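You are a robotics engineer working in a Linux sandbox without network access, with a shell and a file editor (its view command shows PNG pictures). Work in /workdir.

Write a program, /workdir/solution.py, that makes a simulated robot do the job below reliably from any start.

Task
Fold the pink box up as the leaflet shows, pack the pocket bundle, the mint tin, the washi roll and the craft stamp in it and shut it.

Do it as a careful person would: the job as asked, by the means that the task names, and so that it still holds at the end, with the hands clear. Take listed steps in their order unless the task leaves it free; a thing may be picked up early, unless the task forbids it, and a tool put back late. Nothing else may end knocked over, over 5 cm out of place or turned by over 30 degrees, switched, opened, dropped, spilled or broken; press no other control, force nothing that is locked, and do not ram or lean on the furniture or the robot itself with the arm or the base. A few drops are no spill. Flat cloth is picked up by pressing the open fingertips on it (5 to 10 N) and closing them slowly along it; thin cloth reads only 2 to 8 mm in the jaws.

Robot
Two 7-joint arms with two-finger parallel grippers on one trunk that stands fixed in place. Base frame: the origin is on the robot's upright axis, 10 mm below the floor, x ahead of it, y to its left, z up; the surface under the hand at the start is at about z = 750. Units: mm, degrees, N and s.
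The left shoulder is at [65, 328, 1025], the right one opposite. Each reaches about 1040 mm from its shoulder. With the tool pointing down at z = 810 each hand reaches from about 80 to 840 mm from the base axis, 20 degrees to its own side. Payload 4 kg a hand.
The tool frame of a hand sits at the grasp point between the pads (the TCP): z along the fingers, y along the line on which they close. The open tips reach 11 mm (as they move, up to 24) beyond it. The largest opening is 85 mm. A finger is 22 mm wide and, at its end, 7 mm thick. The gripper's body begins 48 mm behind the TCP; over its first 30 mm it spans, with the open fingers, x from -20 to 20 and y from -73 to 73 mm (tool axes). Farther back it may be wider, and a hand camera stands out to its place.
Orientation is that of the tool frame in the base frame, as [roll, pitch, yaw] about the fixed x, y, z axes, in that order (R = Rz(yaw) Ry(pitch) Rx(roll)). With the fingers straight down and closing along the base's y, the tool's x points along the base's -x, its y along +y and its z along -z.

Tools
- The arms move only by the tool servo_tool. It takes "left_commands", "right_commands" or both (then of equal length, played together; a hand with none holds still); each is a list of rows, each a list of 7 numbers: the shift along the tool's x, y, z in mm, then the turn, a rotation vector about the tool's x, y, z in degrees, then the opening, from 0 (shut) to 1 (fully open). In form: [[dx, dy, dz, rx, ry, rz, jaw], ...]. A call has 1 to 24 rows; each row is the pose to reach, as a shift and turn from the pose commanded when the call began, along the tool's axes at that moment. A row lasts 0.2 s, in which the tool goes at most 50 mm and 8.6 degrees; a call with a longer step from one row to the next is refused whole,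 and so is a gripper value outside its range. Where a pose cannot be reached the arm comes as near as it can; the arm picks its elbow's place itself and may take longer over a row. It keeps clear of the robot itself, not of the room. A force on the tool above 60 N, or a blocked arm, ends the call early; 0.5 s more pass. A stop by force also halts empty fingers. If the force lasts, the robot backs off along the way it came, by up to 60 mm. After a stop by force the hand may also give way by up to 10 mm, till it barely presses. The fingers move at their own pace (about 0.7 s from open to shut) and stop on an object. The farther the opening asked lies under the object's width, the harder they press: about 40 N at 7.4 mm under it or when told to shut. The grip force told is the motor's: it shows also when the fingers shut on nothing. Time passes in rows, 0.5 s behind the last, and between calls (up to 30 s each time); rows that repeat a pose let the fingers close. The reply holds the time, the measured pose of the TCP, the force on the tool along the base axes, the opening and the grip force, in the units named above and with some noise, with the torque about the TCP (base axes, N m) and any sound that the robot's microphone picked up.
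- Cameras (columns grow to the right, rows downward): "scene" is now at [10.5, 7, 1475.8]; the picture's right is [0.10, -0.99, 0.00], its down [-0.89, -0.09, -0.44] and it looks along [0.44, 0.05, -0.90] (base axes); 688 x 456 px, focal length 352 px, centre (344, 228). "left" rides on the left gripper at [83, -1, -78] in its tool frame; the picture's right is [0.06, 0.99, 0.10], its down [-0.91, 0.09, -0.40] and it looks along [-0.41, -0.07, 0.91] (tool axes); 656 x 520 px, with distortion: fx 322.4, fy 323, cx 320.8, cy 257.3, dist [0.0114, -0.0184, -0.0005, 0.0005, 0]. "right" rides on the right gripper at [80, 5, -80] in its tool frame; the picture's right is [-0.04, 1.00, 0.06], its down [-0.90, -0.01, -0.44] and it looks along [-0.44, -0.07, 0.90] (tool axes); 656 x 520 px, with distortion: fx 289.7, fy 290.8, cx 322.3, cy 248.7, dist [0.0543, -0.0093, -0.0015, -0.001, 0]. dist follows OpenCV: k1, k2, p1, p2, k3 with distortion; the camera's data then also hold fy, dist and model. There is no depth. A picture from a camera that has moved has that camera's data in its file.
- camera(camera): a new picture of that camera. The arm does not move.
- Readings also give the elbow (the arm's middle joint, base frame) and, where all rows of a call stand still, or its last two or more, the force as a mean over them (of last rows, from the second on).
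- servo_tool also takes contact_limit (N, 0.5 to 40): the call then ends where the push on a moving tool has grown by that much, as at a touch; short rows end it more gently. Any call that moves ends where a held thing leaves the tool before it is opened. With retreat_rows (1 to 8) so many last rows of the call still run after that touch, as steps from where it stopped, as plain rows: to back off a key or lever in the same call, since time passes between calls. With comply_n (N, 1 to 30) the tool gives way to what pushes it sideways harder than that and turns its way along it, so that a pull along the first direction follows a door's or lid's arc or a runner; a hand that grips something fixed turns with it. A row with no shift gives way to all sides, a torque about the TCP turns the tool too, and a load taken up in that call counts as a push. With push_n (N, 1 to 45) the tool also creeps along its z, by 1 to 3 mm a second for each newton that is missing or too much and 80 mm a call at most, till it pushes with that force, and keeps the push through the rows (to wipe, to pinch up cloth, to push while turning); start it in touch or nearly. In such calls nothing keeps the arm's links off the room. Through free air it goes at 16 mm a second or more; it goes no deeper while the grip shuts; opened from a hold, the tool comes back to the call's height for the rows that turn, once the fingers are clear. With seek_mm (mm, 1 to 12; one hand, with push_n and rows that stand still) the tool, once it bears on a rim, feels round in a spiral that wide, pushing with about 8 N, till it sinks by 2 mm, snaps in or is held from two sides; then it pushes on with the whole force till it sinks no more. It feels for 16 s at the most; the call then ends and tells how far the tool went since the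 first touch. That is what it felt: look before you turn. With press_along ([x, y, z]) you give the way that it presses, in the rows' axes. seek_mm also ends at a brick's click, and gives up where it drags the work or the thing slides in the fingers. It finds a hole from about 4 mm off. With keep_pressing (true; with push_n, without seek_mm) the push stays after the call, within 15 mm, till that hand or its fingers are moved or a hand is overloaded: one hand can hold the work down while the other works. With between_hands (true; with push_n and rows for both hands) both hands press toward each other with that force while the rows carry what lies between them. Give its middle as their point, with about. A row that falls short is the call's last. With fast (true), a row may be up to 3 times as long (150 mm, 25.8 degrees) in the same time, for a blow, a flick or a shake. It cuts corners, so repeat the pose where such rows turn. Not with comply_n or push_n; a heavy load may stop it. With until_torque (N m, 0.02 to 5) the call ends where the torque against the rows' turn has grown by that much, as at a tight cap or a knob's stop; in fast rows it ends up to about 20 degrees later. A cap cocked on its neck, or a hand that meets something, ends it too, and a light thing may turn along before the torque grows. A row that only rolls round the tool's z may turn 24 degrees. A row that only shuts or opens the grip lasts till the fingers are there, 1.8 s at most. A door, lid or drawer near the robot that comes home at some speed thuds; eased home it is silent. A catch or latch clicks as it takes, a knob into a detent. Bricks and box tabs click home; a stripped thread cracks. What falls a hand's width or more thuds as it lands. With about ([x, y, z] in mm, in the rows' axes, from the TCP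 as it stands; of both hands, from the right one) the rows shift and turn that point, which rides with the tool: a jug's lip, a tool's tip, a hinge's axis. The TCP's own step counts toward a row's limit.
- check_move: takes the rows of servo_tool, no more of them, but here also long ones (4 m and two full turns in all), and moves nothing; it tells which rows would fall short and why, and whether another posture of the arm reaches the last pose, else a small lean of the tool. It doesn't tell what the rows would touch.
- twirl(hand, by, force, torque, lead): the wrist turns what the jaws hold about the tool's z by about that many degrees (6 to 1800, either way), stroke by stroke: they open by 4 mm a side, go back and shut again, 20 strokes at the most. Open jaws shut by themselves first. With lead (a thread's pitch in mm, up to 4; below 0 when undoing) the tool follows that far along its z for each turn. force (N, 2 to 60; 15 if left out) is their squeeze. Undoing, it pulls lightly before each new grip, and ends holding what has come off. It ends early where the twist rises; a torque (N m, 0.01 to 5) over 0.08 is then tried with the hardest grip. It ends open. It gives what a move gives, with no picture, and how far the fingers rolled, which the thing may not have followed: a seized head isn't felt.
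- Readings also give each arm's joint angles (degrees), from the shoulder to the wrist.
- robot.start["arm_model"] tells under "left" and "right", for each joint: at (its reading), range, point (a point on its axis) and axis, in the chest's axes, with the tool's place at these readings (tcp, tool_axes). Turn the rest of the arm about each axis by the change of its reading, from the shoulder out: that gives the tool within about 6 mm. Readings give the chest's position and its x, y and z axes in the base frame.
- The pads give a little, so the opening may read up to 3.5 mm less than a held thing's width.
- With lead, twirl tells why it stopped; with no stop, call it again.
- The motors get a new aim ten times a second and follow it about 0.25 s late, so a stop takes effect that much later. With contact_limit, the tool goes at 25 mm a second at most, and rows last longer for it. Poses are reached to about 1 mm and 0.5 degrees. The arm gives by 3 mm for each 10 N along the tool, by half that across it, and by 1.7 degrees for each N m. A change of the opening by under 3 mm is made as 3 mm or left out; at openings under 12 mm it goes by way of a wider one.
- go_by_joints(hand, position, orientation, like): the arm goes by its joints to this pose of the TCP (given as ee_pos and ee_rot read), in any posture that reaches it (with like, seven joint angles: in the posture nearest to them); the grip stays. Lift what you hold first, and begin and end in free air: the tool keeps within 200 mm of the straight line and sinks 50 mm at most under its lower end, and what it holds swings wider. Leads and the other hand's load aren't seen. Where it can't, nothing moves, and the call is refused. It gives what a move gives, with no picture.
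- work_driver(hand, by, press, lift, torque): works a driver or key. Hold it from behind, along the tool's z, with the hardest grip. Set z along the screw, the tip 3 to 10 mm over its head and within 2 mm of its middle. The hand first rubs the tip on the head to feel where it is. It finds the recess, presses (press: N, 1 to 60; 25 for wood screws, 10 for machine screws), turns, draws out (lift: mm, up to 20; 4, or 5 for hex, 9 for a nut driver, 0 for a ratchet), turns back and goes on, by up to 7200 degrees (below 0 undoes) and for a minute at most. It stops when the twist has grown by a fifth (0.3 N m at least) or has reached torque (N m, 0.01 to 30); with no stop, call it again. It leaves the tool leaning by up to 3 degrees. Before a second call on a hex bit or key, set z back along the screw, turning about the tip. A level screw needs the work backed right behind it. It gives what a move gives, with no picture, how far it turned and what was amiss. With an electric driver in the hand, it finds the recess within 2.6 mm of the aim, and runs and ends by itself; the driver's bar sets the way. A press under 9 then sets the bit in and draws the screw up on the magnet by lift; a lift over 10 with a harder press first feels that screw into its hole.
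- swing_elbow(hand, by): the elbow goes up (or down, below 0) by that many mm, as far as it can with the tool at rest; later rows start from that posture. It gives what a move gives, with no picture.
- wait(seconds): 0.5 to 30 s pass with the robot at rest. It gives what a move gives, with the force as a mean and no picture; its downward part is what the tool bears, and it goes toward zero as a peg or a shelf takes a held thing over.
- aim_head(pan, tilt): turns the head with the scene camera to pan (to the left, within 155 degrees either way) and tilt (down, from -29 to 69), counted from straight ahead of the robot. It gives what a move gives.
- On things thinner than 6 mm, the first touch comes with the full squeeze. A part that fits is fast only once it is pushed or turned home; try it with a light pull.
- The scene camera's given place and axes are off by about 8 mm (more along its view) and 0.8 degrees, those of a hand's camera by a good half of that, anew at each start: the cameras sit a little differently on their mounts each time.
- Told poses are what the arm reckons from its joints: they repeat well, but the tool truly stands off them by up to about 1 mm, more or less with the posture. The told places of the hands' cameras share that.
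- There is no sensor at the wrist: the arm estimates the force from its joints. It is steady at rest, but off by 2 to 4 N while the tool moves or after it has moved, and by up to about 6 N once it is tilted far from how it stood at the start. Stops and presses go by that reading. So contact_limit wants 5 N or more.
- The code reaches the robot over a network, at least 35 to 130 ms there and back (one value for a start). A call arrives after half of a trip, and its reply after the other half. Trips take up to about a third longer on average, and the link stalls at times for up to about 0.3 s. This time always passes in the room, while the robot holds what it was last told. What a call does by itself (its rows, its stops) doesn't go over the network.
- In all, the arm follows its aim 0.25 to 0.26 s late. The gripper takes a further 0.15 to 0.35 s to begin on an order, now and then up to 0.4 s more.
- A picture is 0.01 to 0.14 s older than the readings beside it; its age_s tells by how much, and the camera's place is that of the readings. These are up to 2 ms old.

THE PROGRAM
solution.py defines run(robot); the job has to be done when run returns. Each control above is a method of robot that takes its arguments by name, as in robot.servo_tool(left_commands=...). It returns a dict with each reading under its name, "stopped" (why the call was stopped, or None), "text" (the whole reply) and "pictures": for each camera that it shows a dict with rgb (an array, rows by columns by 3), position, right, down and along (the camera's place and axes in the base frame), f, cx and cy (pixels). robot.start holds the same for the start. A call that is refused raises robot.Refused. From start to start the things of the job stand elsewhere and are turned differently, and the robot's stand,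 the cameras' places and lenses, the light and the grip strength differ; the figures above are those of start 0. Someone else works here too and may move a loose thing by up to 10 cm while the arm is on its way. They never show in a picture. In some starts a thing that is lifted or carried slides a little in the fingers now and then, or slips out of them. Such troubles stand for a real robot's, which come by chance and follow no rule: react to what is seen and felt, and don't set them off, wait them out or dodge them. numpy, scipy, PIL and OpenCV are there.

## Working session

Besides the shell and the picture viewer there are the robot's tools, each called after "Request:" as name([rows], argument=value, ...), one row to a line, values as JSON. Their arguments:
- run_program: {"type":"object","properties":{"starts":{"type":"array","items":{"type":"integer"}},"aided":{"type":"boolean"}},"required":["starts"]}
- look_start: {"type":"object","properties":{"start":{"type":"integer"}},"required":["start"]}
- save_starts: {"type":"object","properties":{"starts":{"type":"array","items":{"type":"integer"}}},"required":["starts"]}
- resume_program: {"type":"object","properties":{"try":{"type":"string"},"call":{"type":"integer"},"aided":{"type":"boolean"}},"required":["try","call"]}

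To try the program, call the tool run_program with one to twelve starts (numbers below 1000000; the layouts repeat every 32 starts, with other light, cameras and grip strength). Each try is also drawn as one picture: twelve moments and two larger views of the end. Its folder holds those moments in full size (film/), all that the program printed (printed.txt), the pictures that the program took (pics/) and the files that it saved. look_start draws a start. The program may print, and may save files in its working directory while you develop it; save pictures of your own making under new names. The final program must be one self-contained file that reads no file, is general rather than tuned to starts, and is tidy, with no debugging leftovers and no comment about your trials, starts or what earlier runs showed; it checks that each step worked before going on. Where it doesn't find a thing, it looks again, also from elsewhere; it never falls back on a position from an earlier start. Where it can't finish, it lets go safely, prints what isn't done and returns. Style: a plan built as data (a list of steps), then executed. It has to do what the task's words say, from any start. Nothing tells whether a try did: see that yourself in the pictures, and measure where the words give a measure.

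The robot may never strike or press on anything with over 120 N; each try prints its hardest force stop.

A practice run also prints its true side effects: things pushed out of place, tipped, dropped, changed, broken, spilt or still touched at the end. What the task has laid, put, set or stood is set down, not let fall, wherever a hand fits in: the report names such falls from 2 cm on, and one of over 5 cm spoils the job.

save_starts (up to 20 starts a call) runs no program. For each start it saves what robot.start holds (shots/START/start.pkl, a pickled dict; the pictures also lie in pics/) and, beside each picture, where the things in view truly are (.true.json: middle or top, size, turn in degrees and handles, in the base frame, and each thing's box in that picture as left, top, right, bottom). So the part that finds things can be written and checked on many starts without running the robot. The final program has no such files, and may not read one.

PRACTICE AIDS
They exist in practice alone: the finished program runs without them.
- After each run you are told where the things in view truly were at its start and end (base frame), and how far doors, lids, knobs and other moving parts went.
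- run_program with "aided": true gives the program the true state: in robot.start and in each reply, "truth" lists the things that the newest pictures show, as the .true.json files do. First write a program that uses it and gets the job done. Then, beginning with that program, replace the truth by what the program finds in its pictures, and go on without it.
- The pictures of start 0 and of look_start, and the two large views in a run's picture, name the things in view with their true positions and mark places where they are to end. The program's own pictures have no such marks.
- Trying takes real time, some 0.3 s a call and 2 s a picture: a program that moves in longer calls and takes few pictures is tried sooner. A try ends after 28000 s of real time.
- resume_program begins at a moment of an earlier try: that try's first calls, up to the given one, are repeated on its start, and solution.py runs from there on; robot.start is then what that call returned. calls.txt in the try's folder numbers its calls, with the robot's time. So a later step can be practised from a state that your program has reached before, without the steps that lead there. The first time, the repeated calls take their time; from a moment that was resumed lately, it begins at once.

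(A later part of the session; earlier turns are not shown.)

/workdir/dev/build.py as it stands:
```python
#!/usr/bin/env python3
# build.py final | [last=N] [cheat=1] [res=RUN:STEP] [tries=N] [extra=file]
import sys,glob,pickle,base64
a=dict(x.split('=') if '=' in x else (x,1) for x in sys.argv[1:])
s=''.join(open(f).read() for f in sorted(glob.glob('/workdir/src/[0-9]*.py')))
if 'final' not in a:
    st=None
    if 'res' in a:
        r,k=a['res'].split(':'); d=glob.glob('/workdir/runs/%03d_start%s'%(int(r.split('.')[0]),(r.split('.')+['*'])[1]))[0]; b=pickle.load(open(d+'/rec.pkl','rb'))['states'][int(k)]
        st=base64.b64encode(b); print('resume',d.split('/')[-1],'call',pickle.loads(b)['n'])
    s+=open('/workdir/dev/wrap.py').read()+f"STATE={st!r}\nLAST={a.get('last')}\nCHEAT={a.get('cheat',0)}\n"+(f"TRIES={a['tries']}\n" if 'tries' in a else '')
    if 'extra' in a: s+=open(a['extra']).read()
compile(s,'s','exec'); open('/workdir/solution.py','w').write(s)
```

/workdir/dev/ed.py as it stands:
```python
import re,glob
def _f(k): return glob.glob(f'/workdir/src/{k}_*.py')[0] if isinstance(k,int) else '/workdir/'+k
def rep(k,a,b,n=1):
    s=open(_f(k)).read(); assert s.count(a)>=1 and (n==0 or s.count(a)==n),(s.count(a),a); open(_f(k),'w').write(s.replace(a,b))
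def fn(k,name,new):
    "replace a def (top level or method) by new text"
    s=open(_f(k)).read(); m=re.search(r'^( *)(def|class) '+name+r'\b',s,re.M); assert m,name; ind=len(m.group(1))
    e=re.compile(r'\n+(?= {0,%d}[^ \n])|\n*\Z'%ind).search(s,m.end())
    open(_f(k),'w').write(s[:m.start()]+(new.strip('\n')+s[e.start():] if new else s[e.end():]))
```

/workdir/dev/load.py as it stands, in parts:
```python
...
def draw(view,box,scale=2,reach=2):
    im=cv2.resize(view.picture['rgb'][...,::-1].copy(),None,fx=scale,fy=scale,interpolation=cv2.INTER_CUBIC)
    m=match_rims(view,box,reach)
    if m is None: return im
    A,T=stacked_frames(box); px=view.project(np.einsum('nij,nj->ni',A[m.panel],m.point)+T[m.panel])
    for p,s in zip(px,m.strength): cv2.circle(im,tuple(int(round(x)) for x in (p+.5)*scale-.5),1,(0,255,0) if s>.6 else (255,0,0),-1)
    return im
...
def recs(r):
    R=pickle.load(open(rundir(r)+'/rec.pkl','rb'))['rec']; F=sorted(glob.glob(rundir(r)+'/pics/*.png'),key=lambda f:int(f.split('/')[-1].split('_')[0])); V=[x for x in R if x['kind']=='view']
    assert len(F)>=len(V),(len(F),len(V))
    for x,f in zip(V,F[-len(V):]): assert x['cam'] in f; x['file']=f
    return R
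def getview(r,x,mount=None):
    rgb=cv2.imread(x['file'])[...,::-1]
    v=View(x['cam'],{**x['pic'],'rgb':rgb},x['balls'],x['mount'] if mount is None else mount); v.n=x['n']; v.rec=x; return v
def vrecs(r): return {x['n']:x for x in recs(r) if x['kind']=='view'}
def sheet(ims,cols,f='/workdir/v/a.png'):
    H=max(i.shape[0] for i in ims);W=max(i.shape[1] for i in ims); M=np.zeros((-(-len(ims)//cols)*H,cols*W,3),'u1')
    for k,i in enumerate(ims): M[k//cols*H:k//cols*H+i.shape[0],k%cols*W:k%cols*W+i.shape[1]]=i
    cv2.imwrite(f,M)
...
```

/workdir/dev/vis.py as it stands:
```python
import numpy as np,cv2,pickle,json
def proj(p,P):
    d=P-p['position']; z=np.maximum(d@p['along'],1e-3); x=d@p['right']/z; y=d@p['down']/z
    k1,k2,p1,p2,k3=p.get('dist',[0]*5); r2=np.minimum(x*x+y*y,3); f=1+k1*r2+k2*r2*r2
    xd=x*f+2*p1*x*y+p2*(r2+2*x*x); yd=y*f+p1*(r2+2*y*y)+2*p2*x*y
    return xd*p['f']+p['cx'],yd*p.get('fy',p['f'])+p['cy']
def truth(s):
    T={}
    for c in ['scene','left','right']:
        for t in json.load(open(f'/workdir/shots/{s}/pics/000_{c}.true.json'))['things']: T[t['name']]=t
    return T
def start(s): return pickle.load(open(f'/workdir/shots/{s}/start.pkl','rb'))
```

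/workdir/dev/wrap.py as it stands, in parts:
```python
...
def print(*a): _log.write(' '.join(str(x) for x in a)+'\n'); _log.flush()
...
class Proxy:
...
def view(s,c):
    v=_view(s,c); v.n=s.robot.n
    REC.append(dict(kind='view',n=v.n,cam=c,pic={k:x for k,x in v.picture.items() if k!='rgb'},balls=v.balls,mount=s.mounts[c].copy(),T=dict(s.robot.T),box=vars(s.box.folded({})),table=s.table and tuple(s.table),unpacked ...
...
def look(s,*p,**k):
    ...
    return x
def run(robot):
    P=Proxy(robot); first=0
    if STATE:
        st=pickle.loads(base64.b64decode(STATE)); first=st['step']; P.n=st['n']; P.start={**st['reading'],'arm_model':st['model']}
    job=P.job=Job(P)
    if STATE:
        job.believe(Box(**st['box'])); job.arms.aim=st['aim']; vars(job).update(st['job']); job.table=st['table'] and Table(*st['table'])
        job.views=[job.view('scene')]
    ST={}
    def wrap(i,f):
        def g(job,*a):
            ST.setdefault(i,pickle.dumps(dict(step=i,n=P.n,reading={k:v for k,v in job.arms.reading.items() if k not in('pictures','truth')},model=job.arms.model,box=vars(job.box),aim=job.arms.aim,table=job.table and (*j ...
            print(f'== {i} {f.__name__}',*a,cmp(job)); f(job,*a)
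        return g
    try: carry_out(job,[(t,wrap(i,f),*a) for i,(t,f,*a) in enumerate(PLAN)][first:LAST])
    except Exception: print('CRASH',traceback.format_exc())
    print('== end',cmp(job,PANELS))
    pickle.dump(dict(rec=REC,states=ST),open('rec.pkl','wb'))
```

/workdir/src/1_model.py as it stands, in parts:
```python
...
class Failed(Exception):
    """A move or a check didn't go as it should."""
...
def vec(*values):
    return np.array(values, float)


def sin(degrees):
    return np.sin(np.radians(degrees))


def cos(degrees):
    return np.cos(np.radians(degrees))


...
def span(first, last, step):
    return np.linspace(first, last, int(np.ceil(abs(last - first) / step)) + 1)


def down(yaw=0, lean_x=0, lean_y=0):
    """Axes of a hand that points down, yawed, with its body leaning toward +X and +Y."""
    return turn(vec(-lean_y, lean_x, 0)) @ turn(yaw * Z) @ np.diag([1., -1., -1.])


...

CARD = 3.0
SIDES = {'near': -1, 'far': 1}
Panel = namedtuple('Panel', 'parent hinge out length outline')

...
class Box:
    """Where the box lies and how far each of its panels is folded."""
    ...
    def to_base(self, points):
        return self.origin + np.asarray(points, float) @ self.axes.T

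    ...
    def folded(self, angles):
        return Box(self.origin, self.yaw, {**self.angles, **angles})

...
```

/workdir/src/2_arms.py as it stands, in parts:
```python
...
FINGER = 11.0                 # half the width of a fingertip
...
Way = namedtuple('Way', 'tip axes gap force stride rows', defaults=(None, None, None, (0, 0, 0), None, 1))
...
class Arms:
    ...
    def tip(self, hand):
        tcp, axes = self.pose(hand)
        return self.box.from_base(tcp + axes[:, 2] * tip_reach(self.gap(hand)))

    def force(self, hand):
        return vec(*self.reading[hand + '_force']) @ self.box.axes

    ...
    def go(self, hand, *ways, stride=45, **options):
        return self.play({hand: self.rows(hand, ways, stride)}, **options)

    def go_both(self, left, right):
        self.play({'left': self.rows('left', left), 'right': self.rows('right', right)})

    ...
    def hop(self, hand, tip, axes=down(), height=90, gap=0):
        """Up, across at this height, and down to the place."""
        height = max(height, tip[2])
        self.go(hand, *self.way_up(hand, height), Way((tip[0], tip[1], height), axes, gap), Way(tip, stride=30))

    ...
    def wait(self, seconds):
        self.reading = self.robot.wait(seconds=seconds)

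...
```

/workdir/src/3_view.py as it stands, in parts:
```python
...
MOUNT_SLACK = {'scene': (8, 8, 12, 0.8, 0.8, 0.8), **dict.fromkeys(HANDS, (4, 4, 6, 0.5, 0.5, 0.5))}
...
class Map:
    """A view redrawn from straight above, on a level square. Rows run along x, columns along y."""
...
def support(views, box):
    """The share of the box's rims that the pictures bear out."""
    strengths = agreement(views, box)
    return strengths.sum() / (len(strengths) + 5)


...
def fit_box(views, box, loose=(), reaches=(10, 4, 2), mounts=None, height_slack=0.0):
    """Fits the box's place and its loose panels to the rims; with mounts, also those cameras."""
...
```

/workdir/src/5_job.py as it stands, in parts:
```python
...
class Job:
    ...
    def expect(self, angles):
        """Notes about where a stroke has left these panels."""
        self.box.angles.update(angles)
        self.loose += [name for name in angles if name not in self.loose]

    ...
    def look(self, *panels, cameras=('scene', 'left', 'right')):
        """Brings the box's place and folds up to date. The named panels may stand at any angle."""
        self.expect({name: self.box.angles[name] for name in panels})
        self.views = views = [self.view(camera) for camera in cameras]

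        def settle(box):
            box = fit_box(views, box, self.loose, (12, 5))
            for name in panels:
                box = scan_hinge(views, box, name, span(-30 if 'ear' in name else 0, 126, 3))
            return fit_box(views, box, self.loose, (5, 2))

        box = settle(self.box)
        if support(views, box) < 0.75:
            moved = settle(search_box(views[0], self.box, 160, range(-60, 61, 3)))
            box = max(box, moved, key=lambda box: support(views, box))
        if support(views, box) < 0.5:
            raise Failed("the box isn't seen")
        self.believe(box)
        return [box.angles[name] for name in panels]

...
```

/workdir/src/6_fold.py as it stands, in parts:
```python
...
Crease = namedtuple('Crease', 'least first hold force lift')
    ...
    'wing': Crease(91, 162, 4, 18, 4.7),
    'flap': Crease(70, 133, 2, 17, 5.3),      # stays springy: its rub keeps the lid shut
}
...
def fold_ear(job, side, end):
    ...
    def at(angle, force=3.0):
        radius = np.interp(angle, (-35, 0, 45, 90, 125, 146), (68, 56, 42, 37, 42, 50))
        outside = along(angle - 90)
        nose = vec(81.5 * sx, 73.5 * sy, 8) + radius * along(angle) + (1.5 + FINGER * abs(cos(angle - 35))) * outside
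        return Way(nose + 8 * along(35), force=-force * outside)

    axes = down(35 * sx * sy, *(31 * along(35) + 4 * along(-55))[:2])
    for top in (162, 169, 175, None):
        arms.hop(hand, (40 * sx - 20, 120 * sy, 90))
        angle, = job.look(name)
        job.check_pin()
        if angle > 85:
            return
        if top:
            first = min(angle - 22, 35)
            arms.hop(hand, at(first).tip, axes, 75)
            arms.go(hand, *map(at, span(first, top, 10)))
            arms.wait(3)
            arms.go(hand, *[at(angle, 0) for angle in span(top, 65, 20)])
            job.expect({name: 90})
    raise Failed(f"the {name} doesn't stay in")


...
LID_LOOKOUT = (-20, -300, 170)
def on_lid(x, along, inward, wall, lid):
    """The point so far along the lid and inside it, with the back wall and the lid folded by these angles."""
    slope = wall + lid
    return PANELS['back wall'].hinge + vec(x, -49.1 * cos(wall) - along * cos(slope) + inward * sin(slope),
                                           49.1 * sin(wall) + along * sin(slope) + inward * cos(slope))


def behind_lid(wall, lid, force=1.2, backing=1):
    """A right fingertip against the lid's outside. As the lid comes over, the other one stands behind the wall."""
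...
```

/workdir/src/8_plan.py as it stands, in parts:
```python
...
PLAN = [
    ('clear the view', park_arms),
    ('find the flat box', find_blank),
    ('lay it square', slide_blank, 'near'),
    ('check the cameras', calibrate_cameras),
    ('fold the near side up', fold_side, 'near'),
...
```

```bash
cd /workdir; ls runs | tail -1; dev/L -f 61 | grep -v '^12:.*held thing'
```

```text
061_start5
--- 061_start2
--- 061_start5
8: fold the near back ear in: the near back ear doesn't stay in
--- 061_start10
--- 061_start17
--- 061_start19
--- 061_start23
--- 061_start30
--- 061_start31
24: shut the lid: the lid doesn't stay shut
```

```bash
cd /workdir && dev/L 61.23 24 | sed 's/ \(bundle\|tin\|roll\|stamp\)\[.*//' | cut -c1-130 | tail -13;  dev/L 61.31 24 | sed 's/ \(bundle\|tin\|roll\|stamp\)\[.*//' | cut -c1-130 | tail -29; dev/L 61.5 8 | cut -c1-130 | head -40; for s in 2 5 10 17 19 23 30 31; do echo $s $(dev/L 61.$s 14 17 | grep -o '\(near wing\|far wing\|flap\)=[0-9]\{2,3\}/[7-9][0-9]' | tr '\n' ' ') $(dev/L 61.$s 24 | grep look | tail -1 | cut -d' ' -f7-); done
```

```text
    .414 r[1.2,-62.3,135.6] F[1,-6,-0] g5.6 bw=90 l=12 
    .415 r[1.2,-47.5,61.0] F[0,-8,-1] g76.5 l=59 box[-2.0,-0.1,-0.7]
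    .416 l[-1.5,99.0,108.6] F[1,-1,0] box[-1.7,1.6,-0.7]
    .417 l[-1.6,58.3,106.7] F[-4,5,2] r[0.8,-48.4,61.0] F[1,-7,-1] g77.1 bw=84 l=67 f=114 
    .418 l[-0.6,71.3,59.2] F[-0,2,2] r[0.8,-41.9,51.0] F[0,-8,-2] g77.1 bw=87 fbe=89 l=84 f=116 
    .419 l[-0.7,148.7,120.7] F[-1,-1,0] bw=90 l=80 f=96 box[-2.3,3.3,-0.7]
    .420 r[0.2,-38.0,42.8] F[-1,-3,4] g77.1 l=92 f=88 
    .421 
    .422 r[2.0,-44.8,50.4] F[-1,-3,-3] g76.0 bw=87 l=88 f=90 
    .423 r[-18.3,-128.9,188.7] F[-1,-2,-2] 
  look #426 t=830 [448,-142,741]1.0 s1.00 e[-0.1,-0.1,-0.3,1.0] lid=86/88
done: shut the lid
== end #426 t=830 [448,-142,741]1.0 s1.00 e[-0.1,-0.1,-0.3,1.0] floor=0/0 front wall=90/89 wall top=90/91 inner wall=90/88 back wa
    .416 l[-0.6,70.9,59.4] F[-1,4,3] r[0.4,-42.2,51.6] F[-2,-5,0] g76.8 l=82 f=117 
    .417 l[-0.8,149.5,120.4] F[-2,2,2] bw=90 l=79 f=97 
    .418 r[0.3,-39.2,42.5] F[-1,-0,4] g77.2 l=92 f=88 
    .419 
    .420 r[1.5,-45.6,51.0] F[-2,-1,-3] g76.5 bw=88 f=86 
    .421 r[-18.1,-129.3,189.3] F[0,-1,-2] 
  look #424 t=778 [394,-129,735]-3.5 s0.94 e[0.5,0.0,-0.1,0.5] lid=87/94
shut the lid: the lid doesn't stay shut
    .425 r[-12.8,-130.4,188.3] F[0,-4,-2] 
    .426 l[3.9,145.7,130.6] F[-2,0,2] 
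== 24 shut_lid #426 t=781 [394,-129,735]-3.5 s0.94 e[0.5,0.0,-0.1,0.5] 
    .427 r[-19.4,-299.8,168.8] F[-0,-1,0] 
    .428 l[-0.1,99.2,97.1] F[-1,1,0] 
  look #431 t=784 [394,-129,735]-3.6 s1.00 e[1.0,-0.3,-0.1,0.4] back wall=86/88 far back ear=81/90
    .432 l[-0.3,87.5,39.2] F[-2,2,1] 
    .433 r[-2.5,-135.3,145.2] F[-2,-3,-3] 
    .434 r[0.8,-64.7,83.8] F[-3,-3,-1] g72.5 
    .435 r[0.9,-48.3,61.4] F[1,-3,-1] g76.8 bw=90 l=88 f=92 
    .436 l[-0.3,99.0,108.4] F[-1,1,0] bw=83 l=66 f=79 box[-1.3,5.0,-0.4]
    .437 l[0.3,57.6,107.0] F[-1,5,4] r[1.0,-48.8,61.0] F[0,-4,0] g76.8 fbe=89 f=116 box[-0.9,2.3,-0.4]
    .438 l[-0.5,70.5,59.4] F[-0,7,2] r[0.4,-43.1,51.6] F[-1,-7,-1] g77.2 bw=87 l=84 box[-1.2,0.0,-0.4]
    .439 l[-0.2,148.4,120.3] F[-2,0,-0] f=92 box[-1.8,4.0,0.6]
    .440 r[0.6,-39.6,42.9] F[-1,-3,5] g76.8 l=94 f=86 
    .441 
    .442 r[1.5,-44.8,51.4] F[-2,-1,-2] g76.5 
    .443 r[-18.1,-129.7,189.4] F[-0,-1,-1] 
  look #446 t=823 [393,-125,735]-3.1 s0.99 e[0.8,0.0,-0.1,-0.1] lid=93/94
done: shut the lid
== end #446 t=823 [393,-125,735]-3.1 s0.99 e[0.8,0.0,-0.1,-0.1] floor=0/0 front wall=90/89 wall top=90/90 inner wall=90/89 back wa
== 8 fold_ear near back #110 t=217 [551,-113,731]5.6 s0.98 e[0.7,0.5,-0.3,-0.4] 
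    .111 r[-60.3,-120.1,89.8] F[-1,-1,-0] 
  look #114 t=220 [551,-113,731]5.6 s0.98 e[0.8,0.1,-0.3,-0.4] near back ear=-13/-12
    .115 r[-120.9,-132.9,7.0] F[-1,3,-3] 
    .116 r[-56.5,-34.2,7.3] F[-1,1,-1] 
    .117 
    .118 r[-45.4,-107.1,8.1] F[-3,1,-0] 
    .119 r[-60.7,-119.9,89.4] F[-0,-0,-0] 
  look #122 t=237 [551,-114,731]5.6 s0.98 e[0.5,-0.1,-0.3,-0.4] near back ear=-13/-12
    .123 r[-119.2,-133.2,8.3] F[-1,2,-1] 
    .124 r[-61.6,-31.6,7.1] F[-2,1,-2] 
    .125 
    .126 r[-45.9,-107.1,7.7] F[-1,2,0] 
    .127 r[-60.1,-120.1,89.5] F[0,-1,-0] 
  look #130 t=255 [551,-114,731]5.6 s0.98 e[0.5,-0.0,-0.3,-0.4] near back ear=-12/-12
    .131 r[-119.9,-133.0,7.2] F[-1,2,-2] 
    .132 r[-65.6,-30.4,7.5] F[1,1,0] 
    .133 
    .134 r[-45.4,-106.9,7.6] F[-1,2,-0] 
    .135 r[-59.9,-119.9,89.7] F[-1,-1,0] 
  look #138 t=272 [551,-114,731]5.6 s0.97 e[0.5,0.0,-0.3,-0.4] near back ear=-13/-12
fold the near back ear in: the near back ear doesn't stay in
    .139 r[-60.5,-120.1,129.6] F[0,1,1] 
    .140 l[1.1,40.4,129.9] F[0,-1,0] 
== 8 fold_ear near back #140 t=275 [551,-114,731]5.6 s0.97 e[0.7,0.0,-0.3,-0.4] 
    .141 r[-39.8,-170.2,108.8] F[-1,-2,1] 
    .142 l[-0.6,40.0,83.0] F[2,0,1] 
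  look #144 t=278 [551,-113,731]5.7 s0.97 e[0.2,0.2,-0.3,-0.3] 
    .145 l[0.0,39.8,83.3] F[2,0,1] 
    .146 l[0.6,39.7,2.9] F[0,1,38] box[0.2,-0.7,0.3]
    .147 r[-60.8,-119.8,89.1] F[0,-0,1] 
  look #150 t=284 [551,-113,731]5.6 s0.98 e[0.4,0.5,-0.3,-0.4] near back ear=-13/-12
    .151 r[-120.8,-132.9,6.7] F[-1,2,-1] 
    .152 r[-56.2,-33.5,7.1] F[-0,1,0] ns=82 nbe=160 
    .153 
    .154 r[-45.8,-106.4,7.4] F[-0,4,-1] nbe=91 
    .155 r[-60.9,-119.6,89.7] F[-1,2,-0] 
  look #158 t=300 [551,-114,731]5.6 s0.97 e[0.2,0.2,-0.3,-0.4] near back ear=92/91
done: fold the near back ear in
2 near wing=99/97 far wing=99/97 flap=78/77 s1.00 e[0.6,-0.9,-0.5,-0.1] lid=83/94
5 near wing=98/96 far wing=100/98 flap=79/77 s1.00 e[0.6,-0.9,-0.3,-0.4] lid=82/95
10 near wing=107/97 near wing=107/97 far wing=99/97 flap=78/76 s1.00 e[1.2,-1.0,-0.4,0.1] lid=83/94
17 near wing=97/95 far wing=100/97 flap=76/76 s0.99 e[0.6,-0.4,-0.2,-0.3] lid=86/94
19 near wing=100/98 far wing=99/97 flap=80/78 s0.95 e[0.8,-0.1,-0.5,-0.2] lid=86/94
23 near wing=97/96 far wing=100/98 flap=80/79 s1.00 e[-0.1,-0.1,-0.3,1.0] lid=86/88
30 near wing=98/97 far wing=98/97 flap=78/77 s1.00 e[0.3,-0.3,-0.4,-0.1] lid=83/94
31 near wing=99/96 far wing=98/97 flap=79/78 s0.99 e[0.8,0.0,-0.1,-0.1] lid=93/94
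```

```bash
cd /workdir && cat > /tmp/t.py <<'EOF'
exec(open('/workdir/dev/load.py').read())
ims=[]
for r,k in (('61.23',-1),('61.31',-3)):
    R=recs(r); V=vrecs(r); l=[x for x in R if x['kind']=='look'][k]
    for n in l['views']:
        v=getview(r,V[n]); im=draw(v,Box(**l['after']),1); ims.append(im)
sheet(ims,3)
EOF
python3 /tmp/t.py
```

```text
(no output)
```

View /workdir/v/a.png

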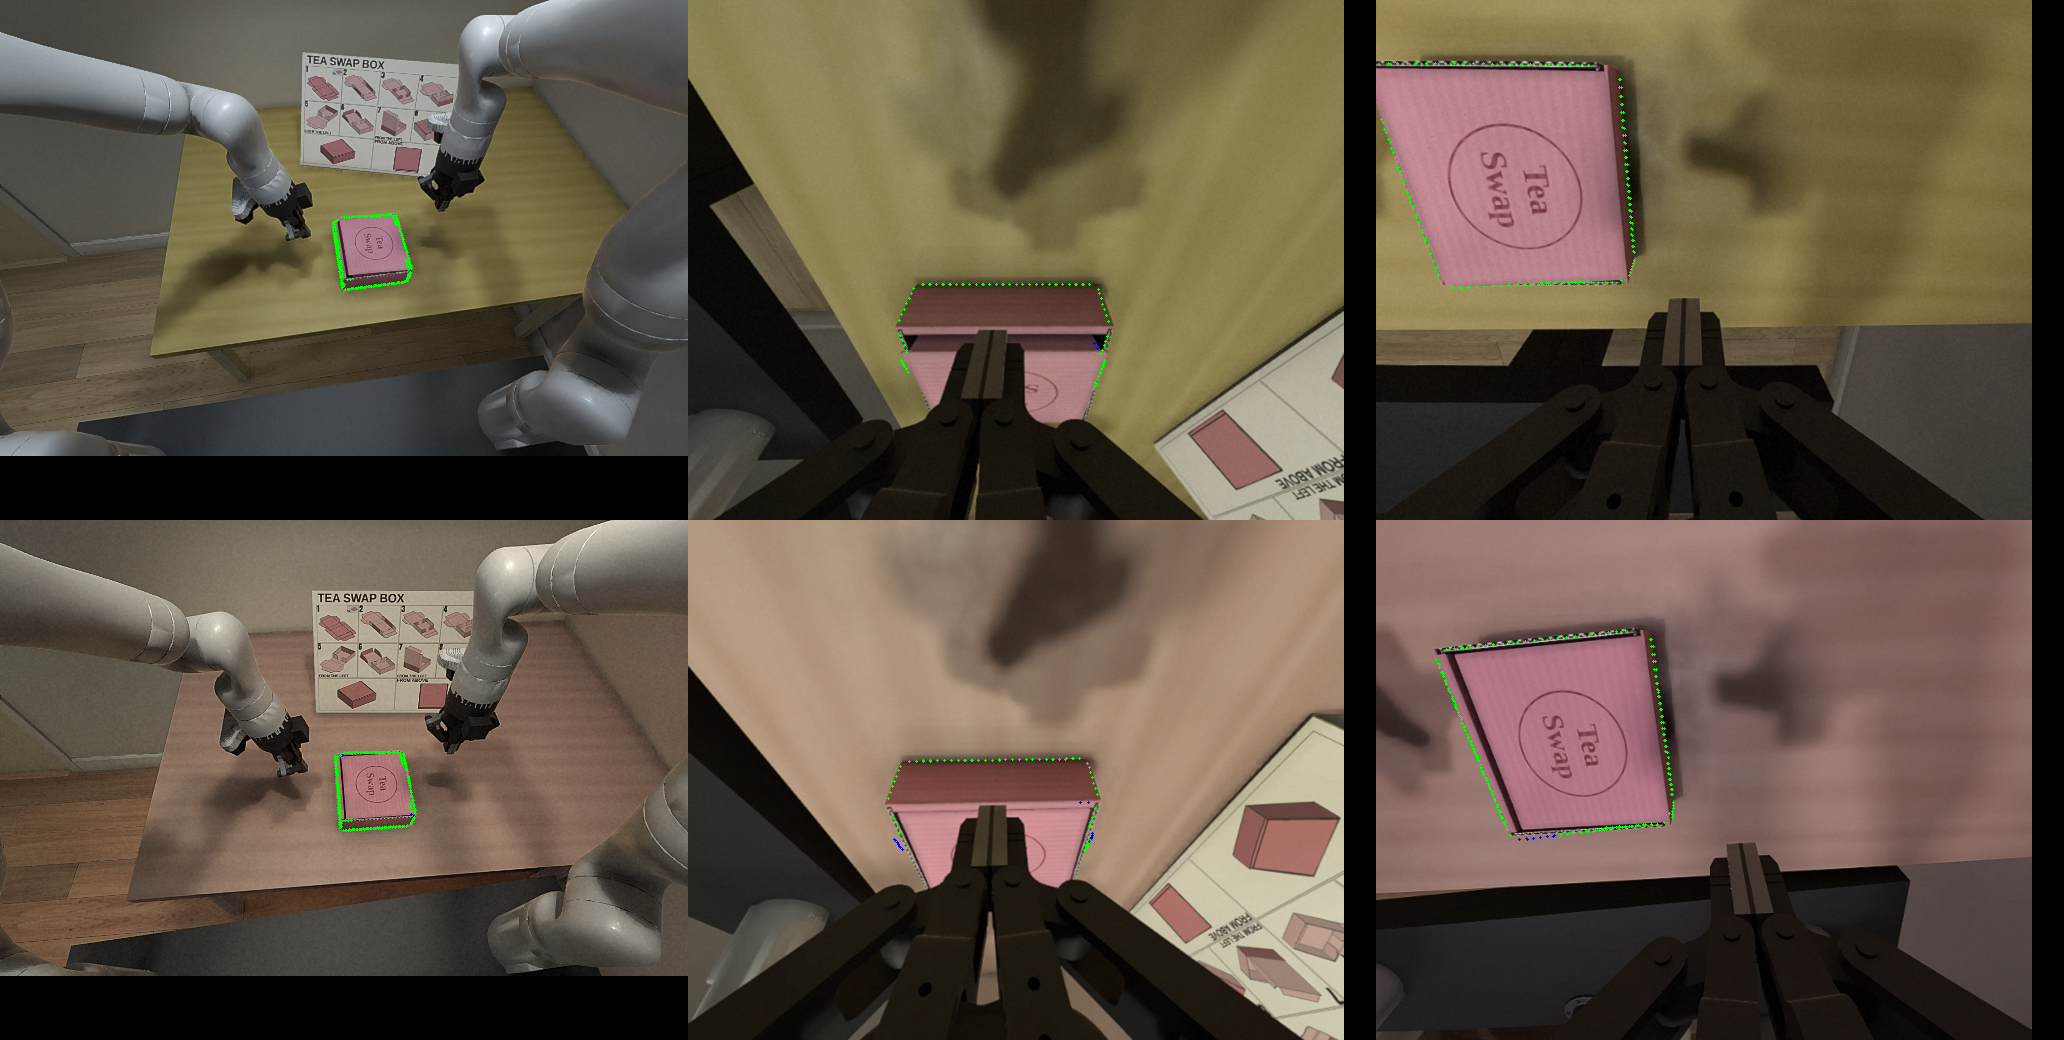

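```bash
cd /workdir && cat > /tmp/e.py <<'EOF'
exec(open('/workdir/dev/ed.py').read())
rep(6,"(-35, 0, 45, 90, 125, 146), (68, 56, 42, 37, 42, 50)","(-45, -15, 0, 45, 90, 125, 146), (66, 52, 48, 41, 37, 42, 50)")
rep(6,"first = min(angle - 22, 35)","first = np.clip(angle - 33, -50, 35)")
rep(6,"Crease(70, 133, 2, 17, 5.3)","Crease(64, 124, 2, 17, 5.3)")
fn(6,'shut_lid','''
def swing_lid_in(job):
    """The right hand swings the lid over while the left stops the box and then guides the flap inside."""
    arms, axes = job.arms, down(90, 0, 17)
    corner = FINGER * axes[:, 0]

    def on_flap(lid, flap):
        return Way(on_lid(0, 144.8 + 19 * cos(flap), 19 * sin(flap), 90, lid) + corner, force=-4 * Y)

    job.pinned = None
    arms.hop('right', LID_LOOKOUT, height=210)
    arms.hop('left', vec(0, 90, 100) + corner, axes)
    job.look('back wall', 'lid')
    arms.go('left', vec(0, 90, 100) + corner, vec(0, 90, 42) + corner, Way(vec(0, 78, 42) + corner, stride=5))
    arms.go('right', Way((0, -295, 60), down(-90, 0, -45)), behind_lid(22, 0, 0)._replace(stride=20))
    arms.go('right', *[behind_lid(angle, 0) for angle in span(22, 90, 5)],
            *[behind_lid(90, angle, 2) for angle in span(0, 58, 2.5)])
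    job.expect({'back wall': 52, 'lid': 45})
    arms.go('left', (0, 102, 42), (0, 102, 110))
    for flap in (114, 120, 126):
        arms.go_both([on_flap(58, 58), on_flap(58, flap)._replace(stride=4)], [behind_lid(90, 58, 3, 2)])
        angles = span(58, 78, 2)
        arms.go_both([on_flap(angle, flap) for angle in angles], [behind_lid(90, angle, 3, 3) for angle in angles])
        if arms.force('right')[2] < 12:
            arms.go('left', (0, 105, 66), (0, 105, 85))
            arms.go('right', *[behind_lid(90, angle, 5) for angle in span(78, 88, 2)])
            return
        arms.go_both([on_flap(58, flap)._replace(rows=6)], [behind_lid(90, angle) for angle in span(78, 58, 4)])
    raise Failed("the flap doesn't go in")


def lid_print(job):
    return Map(job.view('right'), job.box.to_base((0, -5, RIM)), 52, 1).pink


def shut_lid(job):
    """Holds the lid flush with the front wall till its creases have set, and sees that its print stays put."""
    arms, flush = job.arms, vec(0, 68, RIM)
    swing_lid_in(job)
    for attempt in range(3):
        arms.hop('left', flush + 16 * Z, down(90, 0, 4), 85)
        arms.go('left', Way(flush, force=-14 * Z), stride=3)
        if arms.tip('left')[2] > RIM + 4:
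            raise Failed("the lid doesn't go down")
        if attempt == 0:
            arms.go('right', behind_lid(90, 78, 0, -8))
        arms.hop('right', (-50, -150, 115))
        arms.wait(30 if attempt else 15)
        held = lid_print(job)
        arms.go('left', Way(flush + 8 * Z, stride=2), (0, 150, 120))
        arms.wait(10)
        likeness = cv2.matchTemplate(lid_print(job), held[12:-12, 12:-12], cv2.TM_CCOEFF_NORMED)
        if likeness[10:15, 10:15].max() > likeness.max() - 0.05:
            views = [job.view(camera) for camera in MOUNT_SLACK]
            if support(views, fit_box(views, job.box.folded({'back wall': 88, 'lid': 92, 'flap': 88}))) > 0.85:
                return
            break
    raise Failed("the lid doesn't stay shut")
''')
rep(1,"CARD = 3.0\n","CARD = 3.0\nRIM = 52.0                    # height of the folded box\n")
rep(5,'''            box = max(box, moved, key=lambda box: support(views, box))
''','''            if support(views, moved) > support(views, box) + 0.1:
                box = moved
''')
rep(5,"if support(views, box) < 0.5:","if support(views, box) < 0.55:")
rep('dev/wrap.py',"def run(robot):",'''_mt=cv2.matchTemplate
def _mt2(a,b,m):
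    x=_mt(a,b,m)
    if m==cv2.TM_CCOEFF_NORMED: print('  lid print',round(float(x[10:15,10:15].max()),2),round(float(x.max()),2),cv2.minMaxLoc(x)[3])
    return x
cv2.matchTemplate=_mt2
def run(robot):''')
EOF
python3 /tmp/e.py; cat > dev/exp_wait.py <<'EOF'
def linger(job):
    job.box.angles.update({'back wall': 88, 'lid': 92, 'flap': 88}); job.loose=[]
    for _ in range(3):
        job.look(); t=job.robot.box().angles; print('  linger',t['back wall'],t['lid'],t['flap'],t['wall top']); job.arms.wait(30)
PLAN.append(('linger',linger))
EOF
dev/build.py extra=dev/exp_wait.py
```

```text
(no output)
```

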